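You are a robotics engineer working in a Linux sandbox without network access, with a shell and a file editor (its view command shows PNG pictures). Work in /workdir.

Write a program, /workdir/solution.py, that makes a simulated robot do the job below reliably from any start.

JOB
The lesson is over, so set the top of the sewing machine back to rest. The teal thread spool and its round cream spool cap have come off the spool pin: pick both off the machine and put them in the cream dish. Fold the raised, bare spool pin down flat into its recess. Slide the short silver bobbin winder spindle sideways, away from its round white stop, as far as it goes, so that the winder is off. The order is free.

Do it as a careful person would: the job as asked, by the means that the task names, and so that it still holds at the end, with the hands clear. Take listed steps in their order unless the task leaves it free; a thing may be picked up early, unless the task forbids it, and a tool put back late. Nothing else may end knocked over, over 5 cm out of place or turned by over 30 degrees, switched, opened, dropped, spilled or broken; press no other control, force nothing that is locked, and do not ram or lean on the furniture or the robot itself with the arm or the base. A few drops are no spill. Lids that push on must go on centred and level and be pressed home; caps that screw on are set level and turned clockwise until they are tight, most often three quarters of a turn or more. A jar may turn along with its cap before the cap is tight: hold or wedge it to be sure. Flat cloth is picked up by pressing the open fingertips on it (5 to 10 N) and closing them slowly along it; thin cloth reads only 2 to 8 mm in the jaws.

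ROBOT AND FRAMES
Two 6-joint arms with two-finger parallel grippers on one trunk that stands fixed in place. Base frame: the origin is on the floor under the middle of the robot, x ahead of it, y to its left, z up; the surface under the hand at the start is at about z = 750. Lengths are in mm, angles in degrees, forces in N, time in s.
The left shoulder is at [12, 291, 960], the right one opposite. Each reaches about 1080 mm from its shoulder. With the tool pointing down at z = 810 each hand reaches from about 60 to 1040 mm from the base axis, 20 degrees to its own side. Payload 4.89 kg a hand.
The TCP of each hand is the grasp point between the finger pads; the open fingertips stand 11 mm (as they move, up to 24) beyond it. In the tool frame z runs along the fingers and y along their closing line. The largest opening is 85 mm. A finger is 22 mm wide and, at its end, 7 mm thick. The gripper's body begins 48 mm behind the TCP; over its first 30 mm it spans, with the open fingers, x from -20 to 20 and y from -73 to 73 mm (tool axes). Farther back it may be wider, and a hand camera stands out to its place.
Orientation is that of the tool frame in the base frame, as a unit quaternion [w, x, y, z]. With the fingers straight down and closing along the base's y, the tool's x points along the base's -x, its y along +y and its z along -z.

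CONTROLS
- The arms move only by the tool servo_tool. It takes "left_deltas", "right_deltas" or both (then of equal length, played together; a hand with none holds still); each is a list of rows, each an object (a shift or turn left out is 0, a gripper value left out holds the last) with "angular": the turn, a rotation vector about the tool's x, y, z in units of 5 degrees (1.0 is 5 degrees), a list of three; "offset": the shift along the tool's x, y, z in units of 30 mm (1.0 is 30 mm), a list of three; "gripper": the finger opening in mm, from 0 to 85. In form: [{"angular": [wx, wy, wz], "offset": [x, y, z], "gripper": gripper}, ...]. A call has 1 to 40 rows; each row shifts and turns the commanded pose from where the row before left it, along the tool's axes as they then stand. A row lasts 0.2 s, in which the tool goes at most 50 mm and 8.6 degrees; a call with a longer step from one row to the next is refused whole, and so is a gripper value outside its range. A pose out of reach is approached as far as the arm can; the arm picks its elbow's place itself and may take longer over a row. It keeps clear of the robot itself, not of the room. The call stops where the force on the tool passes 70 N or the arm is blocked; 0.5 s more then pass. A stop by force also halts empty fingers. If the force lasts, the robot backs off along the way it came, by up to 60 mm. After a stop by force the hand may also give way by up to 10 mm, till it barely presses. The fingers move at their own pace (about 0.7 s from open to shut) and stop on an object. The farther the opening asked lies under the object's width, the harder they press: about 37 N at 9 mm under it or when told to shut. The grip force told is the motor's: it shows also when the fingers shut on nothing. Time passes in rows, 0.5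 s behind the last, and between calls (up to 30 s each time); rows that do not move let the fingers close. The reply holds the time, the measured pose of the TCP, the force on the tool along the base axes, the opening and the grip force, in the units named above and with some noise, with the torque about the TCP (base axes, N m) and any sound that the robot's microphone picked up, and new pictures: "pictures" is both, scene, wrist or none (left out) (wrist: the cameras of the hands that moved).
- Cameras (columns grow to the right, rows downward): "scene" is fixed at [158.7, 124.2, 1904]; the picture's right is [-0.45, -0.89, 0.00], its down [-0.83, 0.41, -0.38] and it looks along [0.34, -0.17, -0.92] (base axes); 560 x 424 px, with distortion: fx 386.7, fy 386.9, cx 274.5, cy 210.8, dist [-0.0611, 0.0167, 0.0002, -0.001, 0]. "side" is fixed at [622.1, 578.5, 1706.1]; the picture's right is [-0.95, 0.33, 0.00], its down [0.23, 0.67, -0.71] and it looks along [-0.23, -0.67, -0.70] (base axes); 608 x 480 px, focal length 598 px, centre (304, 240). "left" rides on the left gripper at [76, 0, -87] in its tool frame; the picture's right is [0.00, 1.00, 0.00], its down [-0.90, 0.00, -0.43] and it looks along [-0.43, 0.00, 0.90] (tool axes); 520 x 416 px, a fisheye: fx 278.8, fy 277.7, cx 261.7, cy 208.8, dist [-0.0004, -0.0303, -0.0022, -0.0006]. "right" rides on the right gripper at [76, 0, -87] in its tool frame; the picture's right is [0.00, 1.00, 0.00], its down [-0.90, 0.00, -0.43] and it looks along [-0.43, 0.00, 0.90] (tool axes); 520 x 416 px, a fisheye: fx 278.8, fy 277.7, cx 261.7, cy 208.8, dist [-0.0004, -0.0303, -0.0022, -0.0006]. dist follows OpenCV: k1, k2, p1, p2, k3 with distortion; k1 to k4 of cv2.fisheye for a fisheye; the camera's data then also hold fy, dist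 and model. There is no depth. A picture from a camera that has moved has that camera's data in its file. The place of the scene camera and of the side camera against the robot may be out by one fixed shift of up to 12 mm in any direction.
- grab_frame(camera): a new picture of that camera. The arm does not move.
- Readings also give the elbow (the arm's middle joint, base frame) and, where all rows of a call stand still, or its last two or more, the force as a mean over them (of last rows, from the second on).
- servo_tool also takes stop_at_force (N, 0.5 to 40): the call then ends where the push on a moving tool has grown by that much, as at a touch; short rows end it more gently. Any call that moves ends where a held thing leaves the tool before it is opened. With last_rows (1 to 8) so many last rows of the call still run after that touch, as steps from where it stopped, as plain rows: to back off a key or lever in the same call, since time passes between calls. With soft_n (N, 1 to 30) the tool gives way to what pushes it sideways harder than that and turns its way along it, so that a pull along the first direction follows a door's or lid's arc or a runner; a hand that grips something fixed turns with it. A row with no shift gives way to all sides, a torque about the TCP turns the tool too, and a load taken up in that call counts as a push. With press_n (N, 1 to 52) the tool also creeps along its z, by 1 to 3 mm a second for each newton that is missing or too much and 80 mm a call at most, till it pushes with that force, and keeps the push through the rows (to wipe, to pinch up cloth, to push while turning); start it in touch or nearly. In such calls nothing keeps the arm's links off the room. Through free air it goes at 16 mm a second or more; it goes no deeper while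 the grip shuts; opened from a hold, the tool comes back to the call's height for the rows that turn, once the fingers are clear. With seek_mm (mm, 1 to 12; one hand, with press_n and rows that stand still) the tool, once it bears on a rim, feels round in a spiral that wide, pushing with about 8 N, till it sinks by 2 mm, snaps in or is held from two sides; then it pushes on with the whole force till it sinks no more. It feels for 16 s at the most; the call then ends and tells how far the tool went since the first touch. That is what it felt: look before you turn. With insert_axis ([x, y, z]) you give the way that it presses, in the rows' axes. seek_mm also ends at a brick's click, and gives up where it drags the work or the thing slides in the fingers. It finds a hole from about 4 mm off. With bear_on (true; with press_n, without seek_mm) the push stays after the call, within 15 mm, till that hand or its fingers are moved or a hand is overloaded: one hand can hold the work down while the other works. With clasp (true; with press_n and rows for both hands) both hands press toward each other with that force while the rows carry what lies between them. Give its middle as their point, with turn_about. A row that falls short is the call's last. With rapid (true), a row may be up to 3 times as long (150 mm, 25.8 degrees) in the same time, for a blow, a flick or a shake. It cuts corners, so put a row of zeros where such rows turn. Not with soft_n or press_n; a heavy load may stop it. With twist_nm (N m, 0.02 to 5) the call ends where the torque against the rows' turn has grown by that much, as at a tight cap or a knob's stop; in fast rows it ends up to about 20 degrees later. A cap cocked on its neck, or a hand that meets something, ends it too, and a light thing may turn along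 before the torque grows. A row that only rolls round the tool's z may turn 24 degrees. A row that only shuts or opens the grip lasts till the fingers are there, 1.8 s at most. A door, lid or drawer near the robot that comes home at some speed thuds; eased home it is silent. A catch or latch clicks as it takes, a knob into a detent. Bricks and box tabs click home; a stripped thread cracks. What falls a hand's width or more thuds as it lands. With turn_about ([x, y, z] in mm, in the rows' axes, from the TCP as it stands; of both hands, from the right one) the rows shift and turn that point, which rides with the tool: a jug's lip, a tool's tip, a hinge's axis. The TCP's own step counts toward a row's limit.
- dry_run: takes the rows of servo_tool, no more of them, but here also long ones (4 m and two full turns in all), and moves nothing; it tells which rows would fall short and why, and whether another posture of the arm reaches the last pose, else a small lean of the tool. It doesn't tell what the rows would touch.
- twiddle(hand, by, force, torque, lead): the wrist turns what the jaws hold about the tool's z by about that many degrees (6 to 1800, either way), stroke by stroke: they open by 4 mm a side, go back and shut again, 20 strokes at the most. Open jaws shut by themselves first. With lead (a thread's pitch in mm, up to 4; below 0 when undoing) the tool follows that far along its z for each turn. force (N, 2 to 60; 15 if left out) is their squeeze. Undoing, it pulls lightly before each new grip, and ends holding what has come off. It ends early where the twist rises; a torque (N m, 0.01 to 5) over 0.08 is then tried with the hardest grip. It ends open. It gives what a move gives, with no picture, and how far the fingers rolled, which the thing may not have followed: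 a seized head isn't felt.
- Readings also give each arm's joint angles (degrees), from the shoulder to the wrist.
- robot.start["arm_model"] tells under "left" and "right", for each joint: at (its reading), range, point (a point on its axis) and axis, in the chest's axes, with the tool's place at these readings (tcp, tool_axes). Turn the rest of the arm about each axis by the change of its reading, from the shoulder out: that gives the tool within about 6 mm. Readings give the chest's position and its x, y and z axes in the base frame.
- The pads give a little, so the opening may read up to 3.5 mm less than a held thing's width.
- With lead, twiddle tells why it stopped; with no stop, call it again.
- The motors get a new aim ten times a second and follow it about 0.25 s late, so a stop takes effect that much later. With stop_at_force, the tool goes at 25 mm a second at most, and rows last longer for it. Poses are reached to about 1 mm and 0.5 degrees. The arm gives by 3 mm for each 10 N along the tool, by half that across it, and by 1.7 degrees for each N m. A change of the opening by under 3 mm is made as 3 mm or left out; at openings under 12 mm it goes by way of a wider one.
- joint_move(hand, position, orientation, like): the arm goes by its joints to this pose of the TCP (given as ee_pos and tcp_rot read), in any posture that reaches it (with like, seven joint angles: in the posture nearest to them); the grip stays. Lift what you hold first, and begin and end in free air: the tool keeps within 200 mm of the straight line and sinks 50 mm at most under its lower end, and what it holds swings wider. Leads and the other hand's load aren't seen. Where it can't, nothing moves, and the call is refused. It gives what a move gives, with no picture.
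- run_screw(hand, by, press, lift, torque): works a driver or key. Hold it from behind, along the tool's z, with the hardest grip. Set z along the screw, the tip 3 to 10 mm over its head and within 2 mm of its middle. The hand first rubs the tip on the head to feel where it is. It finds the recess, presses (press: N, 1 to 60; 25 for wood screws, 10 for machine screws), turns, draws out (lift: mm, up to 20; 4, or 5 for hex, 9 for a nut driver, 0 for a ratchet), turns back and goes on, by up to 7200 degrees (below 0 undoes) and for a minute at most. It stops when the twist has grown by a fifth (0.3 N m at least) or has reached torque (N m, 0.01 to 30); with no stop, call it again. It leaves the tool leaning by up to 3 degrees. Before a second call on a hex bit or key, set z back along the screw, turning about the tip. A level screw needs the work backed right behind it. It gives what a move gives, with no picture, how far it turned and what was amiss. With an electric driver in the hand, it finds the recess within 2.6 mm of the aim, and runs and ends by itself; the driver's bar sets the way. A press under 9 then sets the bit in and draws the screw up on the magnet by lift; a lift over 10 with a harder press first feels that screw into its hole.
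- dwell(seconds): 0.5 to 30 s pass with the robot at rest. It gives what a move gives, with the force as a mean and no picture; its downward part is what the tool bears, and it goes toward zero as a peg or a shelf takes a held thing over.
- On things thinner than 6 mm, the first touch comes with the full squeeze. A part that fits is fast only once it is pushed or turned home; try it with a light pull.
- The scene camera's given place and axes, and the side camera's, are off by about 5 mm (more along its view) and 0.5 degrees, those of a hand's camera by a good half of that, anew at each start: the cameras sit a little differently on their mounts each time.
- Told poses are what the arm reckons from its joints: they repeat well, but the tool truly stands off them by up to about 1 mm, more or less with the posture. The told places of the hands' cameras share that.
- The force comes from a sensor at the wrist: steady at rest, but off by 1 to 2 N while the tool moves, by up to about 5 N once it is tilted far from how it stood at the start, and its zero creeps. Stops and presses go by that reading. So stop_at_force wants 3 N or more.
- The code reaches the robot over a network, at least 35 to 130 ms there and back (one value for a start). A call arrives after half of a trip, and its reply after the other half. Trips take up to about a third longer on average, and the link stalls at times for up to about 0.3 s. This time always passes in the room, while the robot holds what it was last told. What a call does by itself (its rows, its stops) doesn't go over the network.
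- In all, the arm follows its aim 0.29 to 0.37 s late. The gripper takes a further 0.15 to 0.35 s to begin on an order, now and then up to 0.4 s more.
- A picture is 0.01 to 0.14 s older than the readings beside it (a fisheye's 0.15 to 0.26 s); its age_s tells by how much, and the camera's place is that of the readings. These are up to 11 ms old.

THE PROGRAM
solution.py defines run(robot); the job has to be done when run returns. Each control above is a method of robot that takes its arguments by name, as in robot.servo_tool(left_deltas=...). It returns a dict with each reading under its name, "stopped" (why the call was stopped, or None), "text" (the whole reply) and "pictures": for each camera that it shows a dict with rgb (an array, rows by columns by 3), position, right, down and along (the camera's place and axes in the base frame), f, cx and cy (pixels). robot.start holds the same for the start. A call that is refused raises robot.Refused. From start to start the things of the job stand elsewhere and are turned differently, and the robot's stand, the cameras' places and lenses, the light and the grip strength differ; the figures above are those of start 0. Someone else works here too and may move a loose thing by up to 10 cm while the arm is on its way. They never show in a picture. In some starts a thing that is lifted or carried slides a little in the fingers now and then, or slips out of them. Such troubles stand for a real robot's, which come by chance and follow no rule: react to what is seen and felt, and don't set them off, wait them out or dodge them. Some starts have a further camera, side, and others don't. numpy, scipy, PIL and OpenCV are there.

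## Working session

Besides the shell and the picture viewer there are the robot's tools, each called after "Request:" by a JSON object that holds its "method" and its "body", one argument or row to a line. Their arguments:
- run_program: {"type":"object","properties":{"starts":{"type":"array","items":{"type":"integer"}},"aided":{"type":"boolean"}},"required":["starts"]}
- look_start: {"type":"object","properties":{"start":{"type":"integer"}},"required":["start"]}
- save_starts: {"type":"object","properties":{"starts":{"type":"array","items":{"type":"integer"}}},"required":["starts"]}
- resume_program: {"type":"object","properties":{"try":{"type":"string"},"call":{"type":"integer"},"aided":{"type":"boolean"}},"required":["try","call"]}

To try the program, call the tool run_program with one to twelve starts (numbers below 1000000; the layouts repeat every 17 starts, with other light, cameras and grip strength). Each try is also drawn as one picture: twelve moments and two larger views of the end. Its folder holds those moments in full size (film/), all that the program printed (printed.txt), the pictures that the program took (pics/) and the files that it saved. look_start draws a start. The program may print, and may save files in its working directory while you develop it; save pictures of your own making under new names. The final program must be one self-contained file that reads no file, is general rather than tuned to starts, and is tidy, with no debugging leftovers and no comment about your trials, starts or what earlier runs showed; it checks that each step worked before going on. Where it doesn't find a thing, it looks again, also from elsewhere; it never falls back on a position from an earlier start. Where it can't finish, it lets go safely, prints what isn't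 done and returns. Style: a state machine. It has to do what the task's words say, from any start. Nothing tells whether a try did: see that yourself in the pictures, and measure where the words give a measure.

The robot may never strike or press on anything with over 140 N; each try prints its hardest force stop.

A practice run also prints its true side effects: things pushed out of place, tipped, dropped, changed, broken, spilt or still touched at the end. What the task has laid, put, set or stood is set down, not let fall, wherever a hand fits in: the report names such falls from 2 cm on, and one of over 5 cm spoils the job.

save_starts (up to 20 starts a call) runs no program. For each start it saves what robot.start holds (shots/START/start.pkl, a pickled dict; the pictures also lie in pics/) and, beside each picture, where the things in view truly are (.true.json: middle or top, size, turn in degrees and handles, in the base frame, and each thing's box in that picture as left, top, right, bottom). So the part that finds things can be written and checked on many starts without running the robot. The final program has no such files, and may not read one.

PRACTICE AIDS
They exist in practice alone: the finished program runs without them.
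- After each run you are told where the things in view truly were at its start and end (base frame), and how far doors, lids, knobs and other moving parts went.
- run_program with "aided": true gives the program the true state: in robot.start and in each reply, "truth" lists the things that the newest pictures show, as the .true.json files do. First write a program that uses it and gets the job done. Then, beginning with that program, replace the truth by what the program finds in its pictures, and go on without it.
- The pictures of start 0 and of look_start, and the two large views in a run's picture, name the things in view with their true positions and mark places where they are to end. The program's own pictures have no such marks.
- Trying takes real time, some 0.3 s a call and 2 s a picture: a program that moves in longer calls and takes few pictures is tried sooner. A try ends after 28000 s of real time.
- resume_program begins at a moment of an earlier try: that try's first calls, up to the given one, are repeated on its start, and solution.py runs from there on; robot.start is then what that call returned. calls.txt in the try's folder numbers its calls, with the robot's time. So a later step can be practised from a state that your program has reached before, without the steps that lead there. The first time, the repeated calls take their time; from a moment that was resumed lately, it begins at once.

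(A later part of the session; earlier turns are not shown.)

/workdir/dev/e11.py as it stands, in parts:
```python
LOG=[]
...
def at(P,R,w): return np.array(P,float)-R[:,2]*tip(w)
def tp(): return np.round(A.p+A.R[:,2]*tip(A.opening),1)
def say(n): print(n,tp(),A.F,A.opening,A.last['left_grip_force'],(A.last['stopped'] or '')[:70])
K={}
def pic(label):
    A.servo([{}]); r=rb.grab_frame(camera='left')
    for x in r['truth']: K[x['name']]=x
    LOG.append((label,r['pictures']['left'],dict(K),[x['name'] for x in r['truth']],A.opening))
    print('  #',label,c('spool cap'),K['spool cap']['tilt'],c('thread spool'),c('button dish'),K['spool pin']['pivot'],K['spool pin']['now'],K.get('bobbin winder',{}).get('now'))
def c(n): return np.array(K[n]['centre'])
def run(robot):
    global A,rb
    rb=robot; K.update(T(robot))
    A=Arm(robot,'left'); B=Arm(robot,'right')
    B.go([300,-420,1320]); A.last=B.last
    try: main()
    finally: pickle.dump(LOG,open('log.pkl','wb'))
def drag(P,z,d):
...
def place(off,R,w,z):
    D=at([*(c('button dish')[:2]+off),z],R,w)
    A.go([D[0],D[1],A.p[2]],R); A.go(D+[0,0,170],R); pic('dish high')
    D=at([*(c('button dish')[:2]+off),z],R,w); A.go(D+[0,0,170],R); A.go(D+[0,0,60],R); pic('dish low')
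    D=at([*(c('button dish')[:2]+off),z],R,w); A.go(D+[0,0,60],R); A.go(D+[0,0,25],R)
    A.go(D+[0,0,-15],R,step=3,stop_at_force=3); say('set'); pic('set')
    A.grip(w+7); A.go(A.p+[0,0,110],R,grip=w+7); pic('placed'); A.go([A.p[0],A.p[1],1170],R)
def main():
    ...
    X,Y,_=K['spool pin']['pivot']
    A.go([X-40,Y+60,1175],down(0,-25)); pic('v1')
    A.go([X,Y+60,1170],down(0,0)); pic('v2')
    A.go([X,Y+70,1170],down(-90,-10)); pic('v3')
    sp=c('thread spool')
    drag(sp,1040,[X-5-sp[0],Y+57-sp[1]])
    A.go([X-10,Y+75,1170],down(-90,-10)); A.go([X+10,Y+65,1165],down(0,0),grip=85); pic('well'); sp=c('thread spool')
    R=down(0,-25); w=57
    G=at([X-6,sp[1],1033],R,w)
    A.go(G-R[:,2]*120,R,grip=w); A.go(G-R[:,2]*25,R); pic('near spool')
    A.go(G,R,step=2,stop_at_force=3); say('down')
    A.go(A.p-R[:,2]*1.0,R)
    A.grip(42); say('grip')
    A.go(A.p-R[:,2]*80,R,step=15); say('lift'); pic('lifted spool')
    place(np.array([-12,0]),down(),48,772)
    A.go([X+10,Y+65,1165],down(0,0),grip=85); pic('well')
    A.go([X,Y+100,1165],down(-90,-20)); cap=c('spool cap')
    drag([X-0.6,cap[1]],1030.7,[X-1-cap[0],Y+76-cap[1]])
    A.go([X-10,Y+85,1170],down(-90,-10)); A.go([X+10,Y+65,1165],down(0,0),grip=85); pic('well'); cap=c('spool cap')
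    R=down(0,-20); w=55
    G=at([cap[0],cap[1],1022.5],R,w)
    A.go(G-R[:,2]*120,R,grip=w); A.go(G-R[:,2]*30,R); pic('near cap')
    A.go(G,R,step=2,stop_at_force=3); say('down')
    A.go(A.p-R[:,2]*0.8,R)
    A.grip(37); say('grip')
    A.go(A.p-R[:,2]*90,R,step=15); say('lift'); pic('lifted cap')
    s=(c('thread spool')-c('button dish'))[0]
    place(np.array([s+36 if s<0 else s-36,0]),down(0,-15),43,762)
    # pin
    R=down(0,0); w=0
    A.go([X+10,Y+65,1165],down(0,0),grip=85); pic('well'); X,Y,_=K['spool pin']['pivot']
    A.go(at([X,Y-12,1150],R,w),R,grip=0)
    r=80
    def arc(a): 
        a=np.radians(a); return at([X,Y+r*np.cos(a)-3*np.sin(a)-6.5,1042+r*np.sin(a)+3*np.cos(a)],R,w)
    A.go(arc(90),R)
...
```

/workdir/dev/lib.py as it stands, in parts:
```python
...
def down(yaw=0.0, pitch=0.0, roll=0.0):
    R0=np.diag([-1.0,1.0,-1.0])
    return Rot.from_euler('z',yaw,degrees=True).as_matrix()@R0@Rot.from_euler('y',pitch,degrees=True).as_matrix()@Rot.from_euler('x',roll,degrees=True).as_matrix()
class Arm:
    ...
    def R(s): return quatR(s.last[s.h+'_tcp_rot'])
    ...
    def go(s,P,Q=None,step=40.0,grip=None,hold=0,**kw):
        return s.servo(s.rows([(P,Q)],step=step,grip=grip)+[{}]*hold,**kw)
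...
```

View /workdir/dev/v.png

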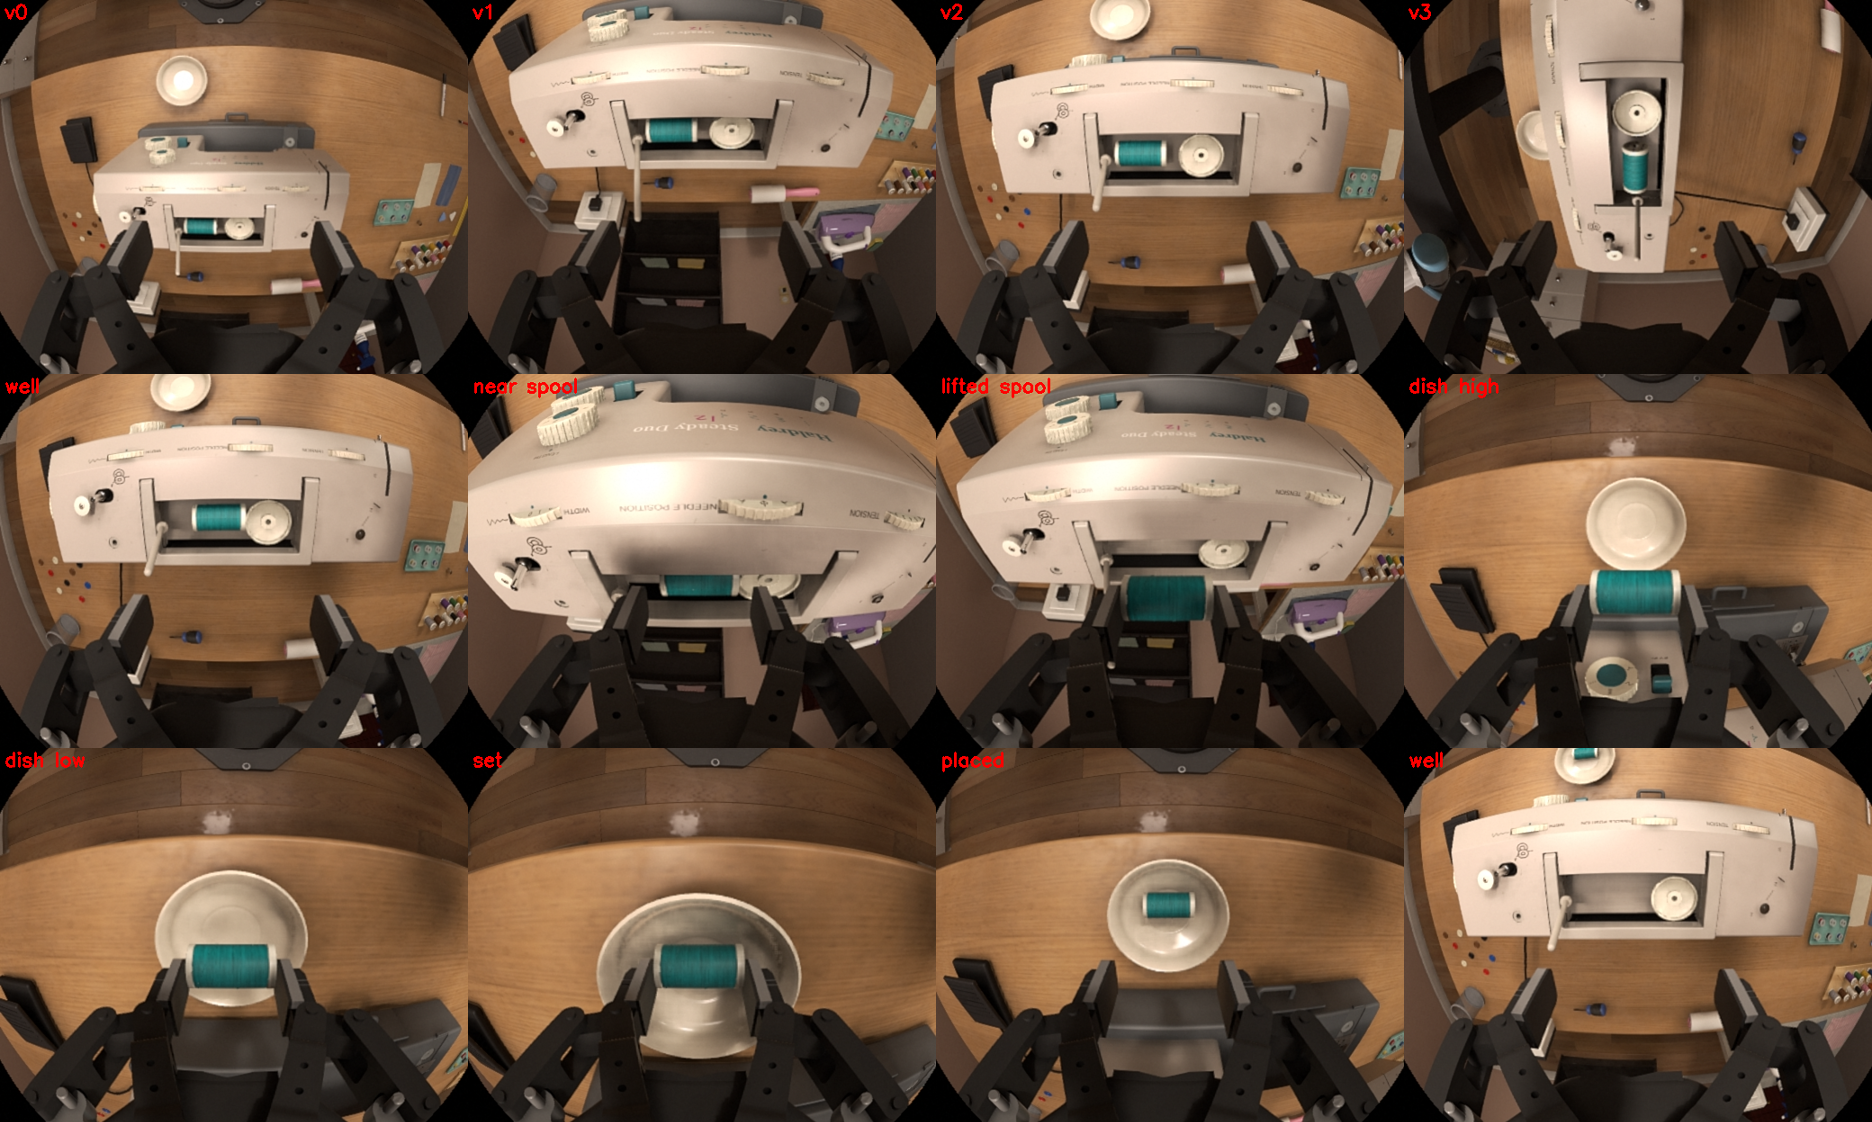

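View /workdir/dev/v2.png

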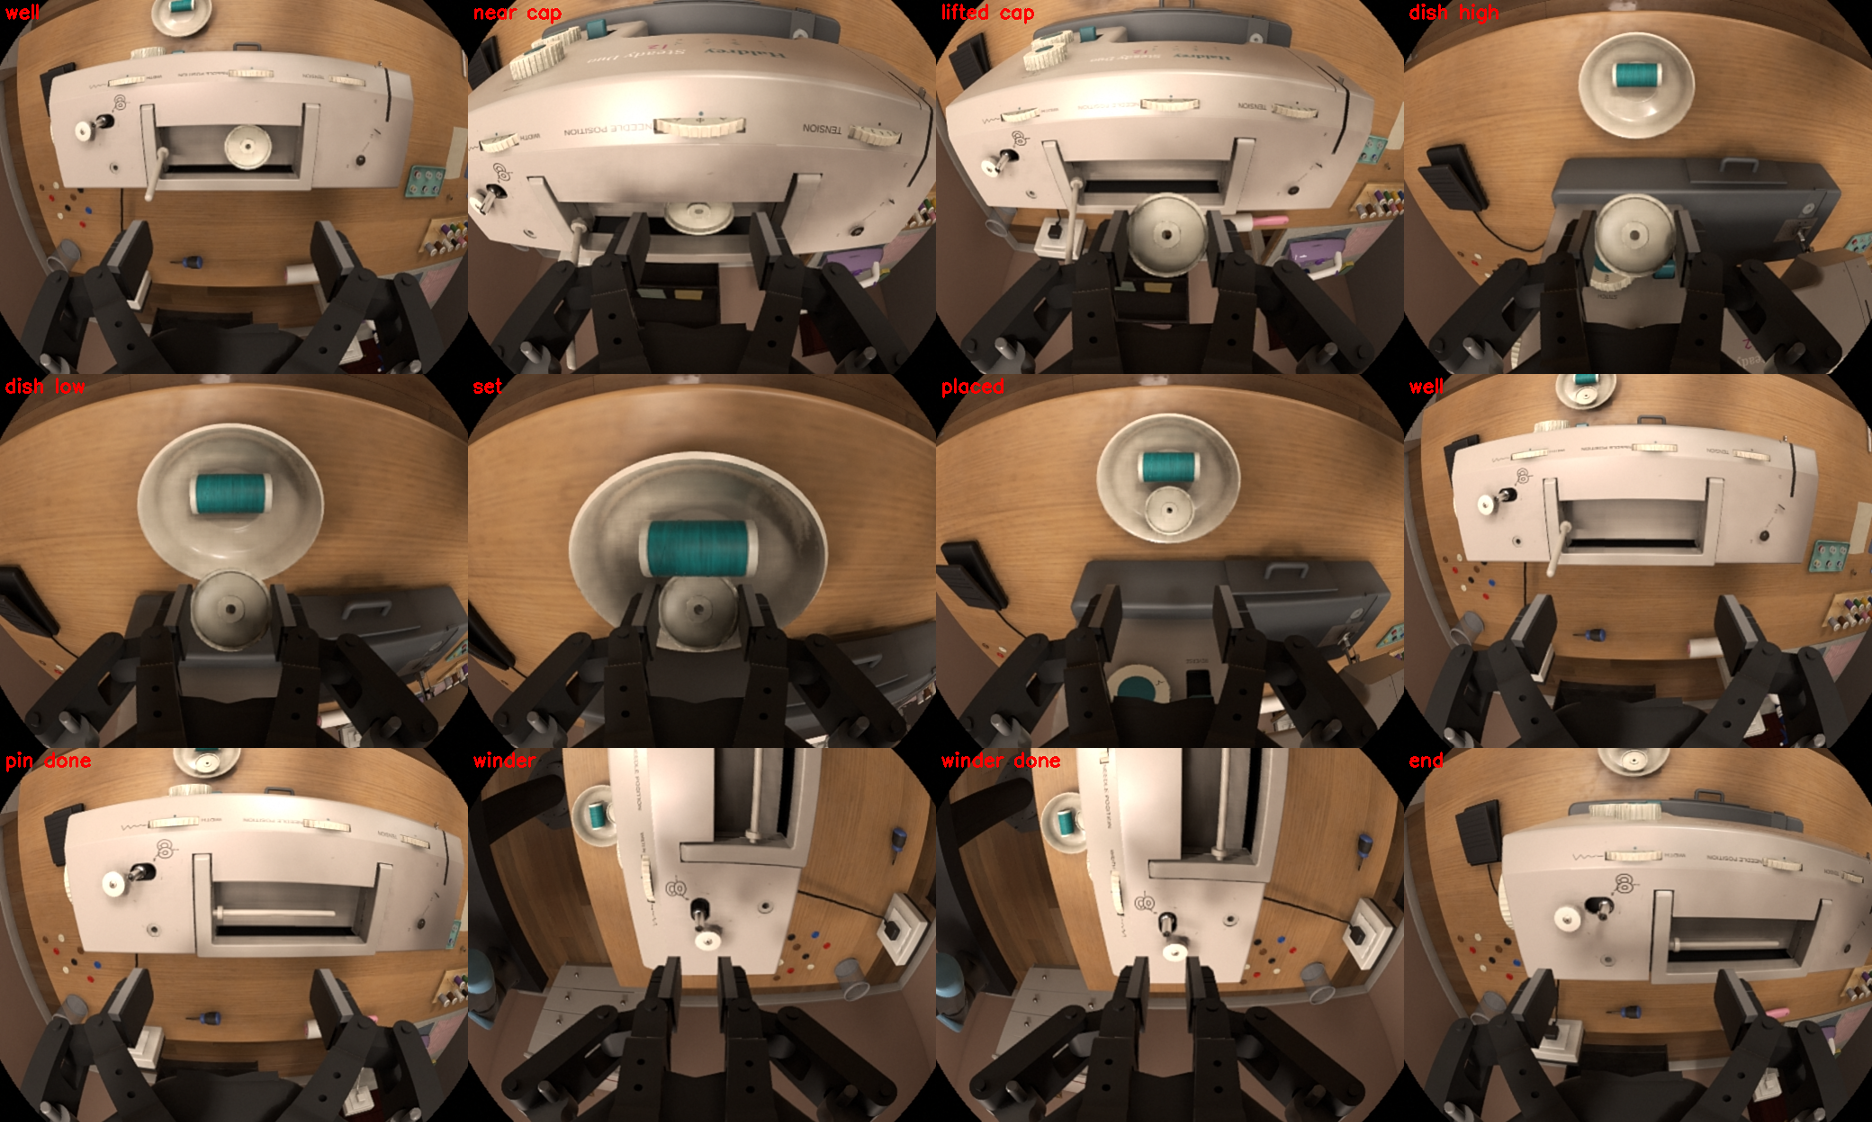

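```bash
cd /workdir; python3 - <<'E'
s=open('dev/e11.py').read()
s=s.replace("A.go(A.p-R[:,2]*90,R,step=15); say('lift'); pic('lifted cap')","A.go(A.p+[0,0,28],R,step=10); A.go(A.p-R[:,2]*65,R,step=15); say('lift'); pic('lifted cap')")
s=s.replace("G=at([X-6,sp[1],1033],R,w)","G=at([X-4.5,sp[1],1033],R,w)")
s=s.replace("A.go(A.p-R[:,2]*80,R,step=15); say('lift'); pic('lifted spool')","A.go(A.p+[-3,0,16],R,step=8); A.go(A.p-R[:,2]*65,R,step=15); say('lift'); pic('lifted spool')")
s=s.replace("place(np.array([-12,0]),down(),48,772)","place(np.array([-15,0]),down(),48,772)")
s=s.replace("place(np.array([s+36 if s<0 else s-36,0]),down(0,-15),43,762)","place(np.array([s+35 if s<0 else s-35,0]),down(0,-20),43,762)")
s=s.replace("def say(n): print(n,","def say(n): MSG.append((n,").replace("(A.last['stopped'] or '')[:70])","(A.last['stopped'] or '')[:70]))")
s=s.replace("    print('  #',label,c('spool cap'),K['spool cap']['tilt'],c('thread spool'),c('button dish'),K['spool pin']['pivot'],K['spool pin']['now'],K.get('bobbin winder',{}).get('now'))","    MSG.append(('  #',label,c('spool cap'),K['spool cap']['tilt'],c('thread spool'),c('button dish'),K['spool pin']['pivot'],K['spool pin']['now'],K.get('bobbin winder',{}).get('now'),A.opening))")
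s=s.replace("LOG=[]","LOG=[]; MSG=[]")
s=s.replace("finally: pickle.dump(LOG,open('log.pkl','wb'))","finally: pickle.dump(LOG,open('log.pkl','wb')); open('msg.txt','w').write('\\n'.join(' '.join(map(str,m)) for m in MSG))")
open('dev/e12.py','w').write(s)
E
cat dev/lib.py dev/e12.py > solution.py; python3 -c "import ast;ast.parse(open('solution.py').read())"; grep -n "MSG" solution.py
```

```text
44:LOG=[]; MSG=[]
48:def say(n): MSG.append((n,tp(),A.F,A.opening,A.last['left_grip_force'],(A.last['stopped'] or '')[:70]))
54:    MSG.append(('  #',label,c('spool cap'),K['spool cap']['tilt'],c('thread spool'),c('button dish'),K['spool pin']['pivot'],K['spool pin']['now'],K.get('bobbin winder',{}).get('now'),A.opening))
62:    finally: pickle.dump(LOG,open('log.pkl','wb')); open('msg.txt','w').write('\n'.join(' '.join(map(str,m)) for m in MSG))
```

Request:
{"method": "run_program", "body": {
  "starts": [4,5,6,7,8,9],
  "aided": true
}}

```text
start 4: the program ran to its end; ended at 157 s after 130 calls; force stops 0; side effects: none; picture: runs/013_start4/film.png
truly, at the start (base frame, mm): spool cap middle [678.0, 79.0, 1025.0], turned 90.0 degrees; button dish middle [475.0, 216.0, 767.0], turned -11.0 degrees; thread spool middle [676.0, 21.0, 1031.0], turned 180.0 degrees; spool pin middle [678.0, -5.0, 1080.0], turned to 80.0 degrees (shut 0.0, open 80.0); winder spindle middle [644.0, -69.0, 1054.0], turned to 0.0 degrees (shut 0.0, open 360.0); stitch width dial middle [609.0, -43.0, 1020.0], turned to -0.0 degrees (shut 0.0, open 88.0); stitch length dial middle [581.0, -40.0, 984.0], turned to 100.0 degrees (shut 0.0, open 200.0); thread tension dial middle [608.0, 155.0, 1020.0], turned to 41.1 degrees (shut 0.0, open 110.0); needle position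 dial middle [608.0, 68.0, 1020.0], turned to 24.0 degrees (shut 0.0, open 48.0); handwheel middle [654.0, -153.0, 987.0], turned to -0.0 degrees (shut 0.0, open 360.0)
truly, at the end (base frame, mm): spool cap middle [497.0, 217.0, 764.0], turned 102.0 degrees; button dish middle [476.0, 217.0, 767.0], turned -10.0 degrees; thread spool middle [459.0, 216.0, 770.0], turned 0.0 degrees; spool pin middle [678.0, 27.0, 1042.0], turned to -0.0 degrees (shut 0.0, open 80.0); bobbin winder middle [644.0, -62.0, 1045.0], slid to 0.0 (shut 0.0, open 7.0); winder spindle middle [644.0, -62.0, 1054.0], turned to 3.2 degrees (shut 0.0, open 360.0); stitch width dial middle [609.0, -43.0, 1020.0], turned to -0.0 degrees (shut 0.0, open 88.0); carrying handle middle [691.0, 57.0, 1040.0], turned to -0.0 degrees (shut 0.0, open 90.0); needle position dial middle [608.0, 68.0, 1020.0], turned to 24.0 degrees (shut 0.0, open 48.0); stitch length dial middle [581.0, -40.0, 984.0], turned to 100.0 degrees (shut 0.0, open 200.0); handwheel middle [654.0, -153.0, 987.0], turned to -0.0 degrees (shut 0.0, open 360.0); reverse lever middle [582.0, -23.0, 910.0], slid to -0.0 (shut 0.0, open 20.0); thread tension dial middle [608.0, 155.0, 1020.0], turned to 41.1 degrees (shut 0.0, open 110.0); stitch selector dial middle [581.0, -71.0, 904.0], turned to 60.0 degrees (shut 0.0, open 180.0); sewing machine middle [650.0, 50.0, 902.0], turned -90.0 degrees; thread take-up lever middle [591.0, 201.0, 1022.0], slid to 0.2 (shut 0.0, open 34.0)
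truly, parts that move: spool pin turns from 0 (shut) to 80 (open) degrees: 80 at the start, -0 to 80 on the way, -0 at the end; winder spindle turns from 0 (shut) to 360 (open) degrees: 0 at the start, 0 to 3.4 on the way, 3.2 at the end; stitch width dial turns from 0 (shut) to 88 (open) degrees: -0 at the start, -0 to -0 on the way, -0 at the end; stitch length dial turns from 0 (shut) to 200 (open) degrees: 100 at the start, 100 to 100 on the way, 100 at the end; thread tension dial turns from 0 (shut) to 110 (open) degrees: 41.1 at the start, 41.1 to 41.1 on the way, 41.1 at the end; needle position dial turns from 0 (shut) to 48 (open) degrees: 24 at the start, 24 to 24 on the way, 24 at the end; handwheel turns from 0 (shut) to 360 (open) degrees: -0 at the start, -0 to -0 on the way, -0 at the end; carrying handle turns from 0 (shut) to 90 (open) degrees: -0 at the start, -0 to -0 on the way, -0 at the end

start 5: the program ran to its end; ended at 153 s after 130 calls; force stops 0; side effects: none; picture: runs/013_start5/film.png
truly, at the start (base frame, mm): spool cap middle [628.0, 29.0, 1025.0], turned 90.0 degrees; button dish middle [444.0, 140.0, 767.0], turned -95.0 degrees; thread spool middle [626.0, -29.0, 1031.0], turned 180.0 degrees; spool pin middle [628.0, -55.0, 1080.0], turned to 80.0 degrees (shut 0.0, open 80.0); bobbin winder middle [594.0, -119.0, 1045.0], slid to 7.0 (shut 0.0, open 7.0); thread tension dial middle [558.0, 105.0, 1020.0], turned to 41.1 degrees (shut 0.0, open 110.0); needle position dial middle [558.0, 18.0, 1020.0], turned to 24.0 degrees (shut 0.0, open 48.0); winder spindle middle [594.0, -119.0, 1054.0], turned to 0.0 degrees (shut 0.0, open 360.0); stitch width dial middle [559.0, -93.0, 1020.0], turned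 to -0.0 degrees (shut 0.0, open 88.0); stitch length dial middle [531.0, -90.0, 984.0], turned to 100.0 degrees (shut 0.0, open 200.0); carrying handle middle [641.0, 7.0, 1040.0], turned to -0.0 degrees (shut 0.0, open 90.0); handwheel middle [604.0, -203.0, 987.0], turned to -0.0 degrees (shut 0.0, open 360.0); stitch selector dial middle [531.0, -121.0, 904.0], turned to 60.0 degrees (shut 0.0, open 180.0); reverse lever middle [532.0, -73.0, 910.0], slid to -0.0 (shut 0.0, open 20.0)
truly, at the end (base frame, mm): spool cap middle [468.0, 140.0, 764.0], turned 102.0 degrees; button dish middle [444.0, 140.0, 767.0], turned -94.0 degrees; thread spool middle [428.0, 140.0, 769.0], turned 1.0 degrees; spool pin middle [628.0, -23.0, 1042.0], turned to -0.0 degrees (shut 0.0, open 80.0); bobbin winder middle [594.0, -112.0, 1045.0], slid to 0.0 (shut 0.0, open 7.0); winder spindle middle [594.0, -112.0, 1054.0], turned to -0.1 degrees (shut 0.0, open 360.0); stitch width dial middle [559.0, -93.0, 1020.0], turned to -0.0 degrees (shut 0.0, open 88.0); carrying handle middle [641.0, 7.0, 1040.0], turned to -0.0 degrees (shut 0.0, open 90.0); stitch length dial middle [531.0, -90.0, 984.0], turned to 100.0 degrees (shut 0.0, open 200.0); needle position dial middle [558.0, 18.0, 1020.0], turned to 24.0 degrees (shut 0.0, open 48.0); handwheel middle [604.0, -203.0, 987.0], turned to -0.0 degrees (shut 0.0, open 360.0); reverse lever middle [532.0, -73.0, 910.0], slid to -0.0 (shut 0.0, open 20.0); thread tension dial middle [558.0, 105.0, 1020.0], turned to 41.1 degrees (shut 0.0, open 110.0); stitch selector dial middle [531.0, -121.0, 904.0], turned to 60.0 degrees (shut 0.0, open 180.0); sewing machine middle [600.0, 0.0, 902.0], turned -90.0 degrees; thread take-up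 lever middle [541.0, 151.0, 1022.0], slid to 0.2 (shut 0.0, open 34.0)
truly, parts that move: spool pin turns from 0 (shut) to 80 (open) degrees: 80 at the start, -0 to 80 on the way, -0 at the end; bobbin winder slides from 0 (shut) to 7 (open) mm: 7 at the start, 0 to 7 on the way, 0 at the end; thread tension dial turns from 0 (shut) to 110 (open) degrees: 41.1 at the start, 41.1 to 41.1 on the way, 41.1 at the end; needle position dial turns from 0 (shut) to 48 (open) degrees: 24 at the start, 24 to 24 on the way, 24 at the end; winder spindle turns from 0 (shut) to 360 (open) degrees: 0 at the start, -0.1 to 0 on the way, -0.1 at the end; stitch width dial turns from 0 (shut) to 88 (open) degrees: -0 at the start, -0 to -0 on the way, -0 at the end; stitch length dial turns from 0 (shut) to 200 (open) degrees: 100 at the start, 100 to 100 on the way, 100 at the end; carrying handle turns from 0 (shut) to 90 (open) degrees: -0 at the start, -0 to -0 on the way, -0 at the end

start 6: the program ran to its end; ended at 157 s after 130 calls; force stops 0; side effects: none; picture: runs/013_start6/film.png
truly, at the start (base frame, mm): spool cap middle [678.0, 29.0, 1025.0], turned 90.0 degrees; button dish middle [459.0, 43.0, 767.0], turned 65.0 degrees; thread spool middle [676.0, -29.0, 1030.0], turned 180.0 degrees; spool pin middle [678.0, -55.0, 1080.0], turned to 80.0 degrees (shut 0.0, open 80.0); bobbin winder middle [644.0, -119.0, 1045.0], slid to 7.0 (shut 0.0, open 7.0); thread tension dial middle [608.0, 105.0, 1020.0], turned to 41.1 degrees (shut 0.0, open 110.0); needle position dial middle [608.0, 18.0, 1020.0], turned to 24.0 degrees (shut 0.0, open 48.0); winder spindle middle [644.0, -119.0, 1054.0], turned to 0.0 degrees (shut 0.0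, open 360.0); stitch width dial middle [609.0, -93.0, 1020.0], turned to -0.0 degrees (shut 0.0, open 88.0); stitch length dial middle [581.0, -90.0, 984.0], turned to 100.0 degrees (shut 0.0, open 200.0); carrying handle middle [691.0, 7.0, 1040.0], turned to -0.0 degrees (shut 0.0, open 90.0); handwheel middle [654.0, -203.0, 987.0], turned to -0.0 degrees (shut 0.0, open 360.0)
truly, at the end (base frame, mm): spool cap middle [478.0, 43.0, 764.0], turned 92.0 degrees; button dish middle [459.0, 43.0, 767.0], turned 65.0 degrees; thread spool middle [443.0, 43.0, 770.0], turned 0.0 degrees; spool pin middle [678.0, -23.0, 1042.0], turned to -0.0 degrees (shut 0.0, open 80.0); bobbin winder middle [644.0, -113.0, 1045.0], slid to 0.0 (shut 0.0, open 7.0); winder spindle middle [644.0, -113.0, 1054.0], turned to 1.3 degrees (shut 0.0, open 360.0); stitch width dial middle [609.0, -93.0, 1020.0], turned to -0.0 degrees (shut 0.0, open 88.0); carrying handle middle [691.0, 7.0, 1040.0], turned to -0.0 degrees (shut 0.0, open 90.0); stitch length dial middle [581.0, -90.0, 984.0], turned to 100.0 degrees (shut 0.0, open 200.0); needle position dial middle [608.0, 18.0, 1020.0], turned to 24.0 degrees (shut 0.0, open 48.0); handwheel middle [655.0, -203.0, 987.0], turned to -0.0 degrees (shut 0.0, open 360.0); reverse lever middle [582.0, -73.0, 910.0], slid to -0.0 (shut 0.0, open 20.0); thread tension dial middle [608.0, 105.0, 1020.0], turned to 41.1 degrees (shut 0.0, open 110.0); stitch selector dial middle [581.0, -121.0, 904.0], turned to 60.0 degrees (shut 0.0, open 180.0); sewing machine middle [650.0, 0.0, 902.0], turned -90.0 degrees; thread take-up lever middle [591.0, 151.0, 1022.0], slid to 0.2 (shut 0.0, open 34.0)
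truly, parts that move: spool pin turns from 0 (shut) to 80 (open) degrees: 80 at the start, -0 to 80 on the way, -0 at the end; bobbin winder slides from 0 (shut) to 7 (open) mm: 7 at the start, -0 to 7 on the way, 0 at the end; thread tension dial turns from 0 (shut) to 110 (open) degrees: 41.1 at the start, 41.1 to 41.1 on the way, 41.1 at the end; needle position dial turns from 0 (shut) to 48 (open) degrees: 24 at the start, 24 to 24 on the way, 24 at the end; winder spindle turns from 0 (shut) to 360 (open) degrees: 0 at the start, 0 to 1.4 on the way, 1.3 at the end; stitch width dial turns from 0 (shut) to 88 (open) degrees: -0 at the start, -0 to -0 on the way, -0 at the end; stitch length dial turns from 0 (shut) to 200 (open) degrees: 100 at the start, 100 to 100 on the way, 100 at the end; carrying handle turns from 0 (shut) to 90 (open) degrees: -0 at the start, -0 to -0 on the way, -0 at the end

start 7: the program ran to its end; ended at 165 s after 130 calls; force stops 0; side effects: none; picture: runs/013_start7/film.png
truly, at the start (base frame, mm): spool cap middle [678.0, 79.0, 1025.0], turned 90.0 degrees; button dish middle [470.0, 94.0, 767.0], turned 165.0 degrees; thread spool middle [676.0, 21.0, 1030.0], turned 180.0 degrees; spool pin middle [678.0, -5.0, 1080.0], turned to 80.0 degrees (shut 0.0, open 80.0); winder spindle middle [644.0, -69.0, 1054.0], turned to 0.0 degrees (shut 0.0, open 360.0); stitch width dial middle [609.0, -43.0, 1020.0], turned to -0.0 degrees (shut 0.0, open 88.0); stitch length dial middle [581.0, -40.0, 984.0], turned to 100.0 degrees (shut 0.0, open 200.0); thread tension dial middle [608.0, 155.0, 1020.0], turned to 41.1 degrees (shut 0.0, open 110.0); handwheel middle [654.0, -153.0, 987.0], turned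 to -0.0 degrees (shut 0.0, open 360.0); needle position dial middle [608.0, 68.0, 1020.0], turned to 24.0 degrees (shut 0.0, open 48.0)
truly, at the end (base frame, mm): spool cap middle [488.0, 94.0, 764.0], turned 102.0 degrees; button dish middle [470.0, 94.0, 767.0], turned 165.0 degrees; thread spool middle [454.0, 94.0, 770.0], turned 0.0 degrees; spool pin middle [678.0, 27.0, 1042.0], turned to -0.0 degrees (shut 0.0, open 80.0); bobbin winder middle [644.0, -62.0, 1045.0], slid to 0.0 (shut 0.0, open 7.0); winder spindle middle [644.0, -62.0, 1054.0], turned to 0.5 degrees (shut 0.0, open 360.0); stitch width dial middle [609.0, -43.0, 1020.0], turned to -0.0 degrees (shut 0.0, open 88.0); carrying handle middle [691.0, 57.0, 1040.0], turned to -0.0 degrees (shut 0.0, open 90.0); stitch length dial middle [581.0, -40.0, 984.0], turned to 100.0 degrees (shut 0.0, open 200.0); needle position dial middle [608.0, 68.0, 1020.0], turned to 24.0 degrees (shut 0.0, open 48.0); handwheel middle [655.0, -153.0, 987.0], turned to -0.0 degrees (shut 0.0, open 360.0); reverse lever middle [582.0, -23.0, 910.0], slid to -0.0 (shut 0.0, open 20.0); thread tension dial middle [608.0, 155.0, 1020.0], turned to 41.1 degrees (shut 0.0, open 110.0); stitch selector dial middle [581.0, -71.0, 904.0], turned to 60.0 degrees (shut 0.0, open 180.0); sewing machine middle [650.0, 50.0, 902.0], turned -90.0 degrees; thread take-up lever middle [591.0, 201.0, 1022.0], slid to 0.2 (shut 0.0, open 34.0)
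truly, parts that move: spool pin turns from 0 (shut) to 80 (open) degrees: 80 at the start, -0 to 80 on the way, -0 at the end; winder spindle turns from 0 (shut) to 360 (open) degrees: 0 at the start, 0 to 0.6 on the way, 0.5 at the end; stitch width dial turns from 0 (shut) to 88 (open) degrees: -0 at the start, -0 to -0 on the way, -0 at the end; stitch length dial turns from 0 (shut) to 200 (open) degrees: 100 at the start, 100 to 100 on the way, 100 at the end; thread tension dial turns from 0 (shut) to 110 (open) degrees: 41.1 at the start, 41.1 to 41.1 on the way, 41.1 at the end; handwheel turns from 0 (shut) to 360 (open) degrees: -0 at the start, -0 to -0 on the way, -0 at the end; needle position dial turns from 0 (shut) to 48 (open) degrees: 24 at the start, 24 to 24 on the way, 24 at the end; carrying handle turns from 0 (shut) to 90 (open) degrees: -0 at the start, -0 to -0 on the way, -0 at the end

start 8: the program ran to its end; ended at 173 s after 130 calls; force stops 0; side effects: none; picture: runs/013_start8/film.png
truly, at the start (base frame, mm): spool cap middle [728.0, 129.0, 1025.0], turned 90.0 degrees; button dish middle [499.0, -86.0, 767.0], turned 81.0 degrees; thread spool middle [726.0, 71.0, 1030.0], turned 180.0 degrees; spool pin middle [728.0, 45.0, 1080.0], turned to 80.0 degrees (shut 0.0, open 80.0); thread tension dial middle [658.0, 205.0, 1020.0], turned to 41.1 degrees (shut 0.0, open 110.0); winder spindle middle [694.0, -19.0, 1054.0], turned to 0.0 degrees (shut 0.0, open 360.0); needle position dial middle [658.0, 118.0, 1020.0], turned to 24.0 degrees (shut 0.0, open 48.0); stitch width dial middle [659.0, 7.0, 1020.0], turned to -0.0 degrees (shut 0.0, open 88.0); stitch length dial middle [631.0, 10.0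, 984.0], turned to 100.0 degrees (shut 0.0, open 200.0)
truly, at the end (base frame, mm): spool cap middle [516.0, -86.0, 764.0], turned 91.0 degrees; button dish middle [499.0, -86.0, 767.0], turned 81.0 degrees; thread spool middle [482.0, -85.0, 769.0], turned -1.0 degrees; spool pin middle [728.0, 77.0, 1042.0], turned to -0.0 degrees (shut 0.0, open 80.0); bobbin winder middle [694.0, -13.0, 1045.0], slid to 0.0 (shut 0.0, open 7.0); winder spindle middle [694.0, -13.0, 1054.0], turned to 0.4 degrees (shut 0.0, open 360.0); stitch width dial middle [659.0, 7.0, 1020.0], turned to -0.0 degrees (shut 0.0, open 88.0); carrying handle middle [741.0, 107.0, 1040.0], turned to -0.0 degrees (shut 0.0, open 90.0); needle position dial middle [658.0, 118.0, 1020.0], turned to 24.0 degrees (shut 0.0, open 48.0); stitch length dial middle [631.0, 10.0, 984.0], turned to 100.0 degrees (shut 0.0, open 200.0); handwheel middle [705.0, -103.0, 987.0], turned to -0.0 degrees (shut 0.0, open 360.0); reverse lever middle [632.0, 27.0, 910.0], slid to -0.0 (shut 0.0, open 20.0); thread tension dial middle [658.0, 205.0, 1020.0], turned to 41.1 degrees (shut 0.0, open 110.0); stitch selector dial middle [631.0, -21.0, 904.0], turned to 60.0 degrees (shut 0.0, open 180.0); sewing machine middle [700.0, 100.0, 902.0], turned -90.0 degrees; thread take-up lever middle [641.0, 251.0, 1022.0], slid to 0.2 (shut 0.0, open 34.0)
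truly, parts that move: spool pin turns from 0 (shut) to 80 (open) degrees: 80 at the start, -0 to 80 on the way, -0 at the end; thread tension dial turns from 0 (shut) to 110 (open) degrees: 41.1 at the start, 41.1 to 41.1 on the way, 41.1 at the end; winder spindle turns from 0 (shut) to 360 (open) degrees: 0 at the start, 0 to 0.5 on the way, 0.4 at the end; needle position dial turns from 0 (shut) to 48 (open) degrees: 24 at the start, 24 to 24 on the way, 24 at the end; stitch width dial turns from 0 (shut) to 88 (open) degrees: -0 at the start, -0 to -0 on the way, -0 at the end; stitch length dial turns from 0 (shut) to 200 (open) degrees: 100 at the start, 100 to 100 on the way, 100 at the end; carrying handle turns from 0 (shut) to 90 (open) degrees: -0 at the start, -0 to -0 on the way, -0 at the end; handwheel turns from 0 (shut) to 360 (open) degrees: -0 at the start, -0 to -0 on the way, -0 at the end

start 9: the program ran to its end; ended at 155 s after 130 calls; force stops 0; side effects: none; picture: runs/013_start9/film.png
truly, at the start (base frame, mm): spool cap middle [678.0, 79.0, 1025.0], turned 90.0 degrees; button dish middle [478.0, 83.0, 767.0], turned -92.0 degrees; thread spool middle [676.0, 21.0, 1030.0], turned 180.0 degrees; spool pin middle [678.0, -5.0, 1080.0], turned to 80.0 degrees (shut 0.0, open 80.0); thread tension dial middle [608.0, 155.0, 1020.0], turned to 41.1 degrees (shut 0.0, open 110.0); needle position dial middle [608.0, 68.0, 1020.0], turned to 24.0 degrees (shut 0.0, open 48.0); winder spindle middle [644.0, -69.0, 1054.0], turned to 0.0 degrees (shut 0.0, open 360.0); stitch width dial middle [609.0, -43.0, 1020.0], turned to -0.0 degrees (shut 0.0, open 88.0); stitch length dial middle [581.0, -40.0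, 984.0], turned to 100.0 degrees (shut 0.0, open 200.0); carrying handle middle [691.0, 57.0, 1040.0], turned to -0.0 degrees (shut 0.0, open 90.0)
truly, at the end (base frame, mm): spool cap middle [498.0, 82.0, 764.0], turned 95.0 degrees; button dish middle [478.0, 83.0, 767.0], turned -92.0 degrees; thread spool middle [464.0, 83.0, 770.0], turned 0.0 degrees; spool pin middle [678.0, 27.0, 1042.0], turned to -0.0 degrees (shut 0.0, open 80.0); bobbin winder middle [644.0, -62.0, 1045.0], slid to 0.0 (shut 0.0, open 7.0); winder spindle middle [644.0, -62.0, 1054.0], turned to 0.6 degrees (shut 0.0, open 360.0); stitch width dial middle [609.0, -43.0, 1020.0], turned to -0.0 degrees (shut 0.0, open 88.0); carrying handle middle [691.0, 57.0, 1040.0], turned to -0.0 degrees (shut 0.0, open 90.0); stitch length dial middle [581.0, -40.0, 984.0], turned to 100.0 degrees (shut 0.0, open 200.0); needle position dial middle [608.0, 68.0, 1020.0], turned to 24.0 degrees (shut 0.0, open 48.0); handwheel middle [655.0, -153.0, 987.0], turned to -0.0 degrees (shut 0.0, open 360.0); reverse lever middle [582.0, -23.0, 910.0], slid to -0.0 (shut 0.0, open 20.0); thread tension dial middle [608.0, 155.0, 1020.0], turned to 41.1 degrees (shut 0.0, open 110.0); stitch selector dial middle [581.0, -71.0, 904.0], turned to 60.0 degrees (shut 0.0, open 180.0); sewing machine middle [650.0, 50.0, 902.0], turned -90.0 degrees; thread take-up lever middle [591.0, 201.0, 1022.0], slid to 0.2 (shut 0.0, open 34.0)
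truly, parts that move: spool pin turns from 0 (shut) to 80 (open) degrees: 80 at the start, -0 to 80 on the way, -0 at the end; thread tension dial turns from 0 (shut) to 110 (open) degrees: 41.1 at the start, 41.1 to 41.1 on the way, 41.1 at the end; needle position dial turns from 0 (shut) to 48 (open) degrees: 24 at the start, 24 to 24 on the way, 24 at the end; winder spindle turns from 0 (shut) to 360 (open) degrees: 0 at the start, 0 to 0.7 on the way, 0.6 at the end; stitch width dial turns from 0 (shut) to 88 (open) degrees: -0 at the start, -0 to -0 on the way, -0 at the end; stitch length dial turns from 0 (shut) to 200 (open) degrees: 100 at the start, 100 to 100 on the way, 100 at the end; carrying handle turns from 0 (shut) to 90 (open) degrees: -0 at the start, -0 to -0 on the way, -0 at the end; handwheel turns from 0 (shut) to 360 (open) degrees: -0 at the start, -0 to -0 on the way, -0 at the end
```

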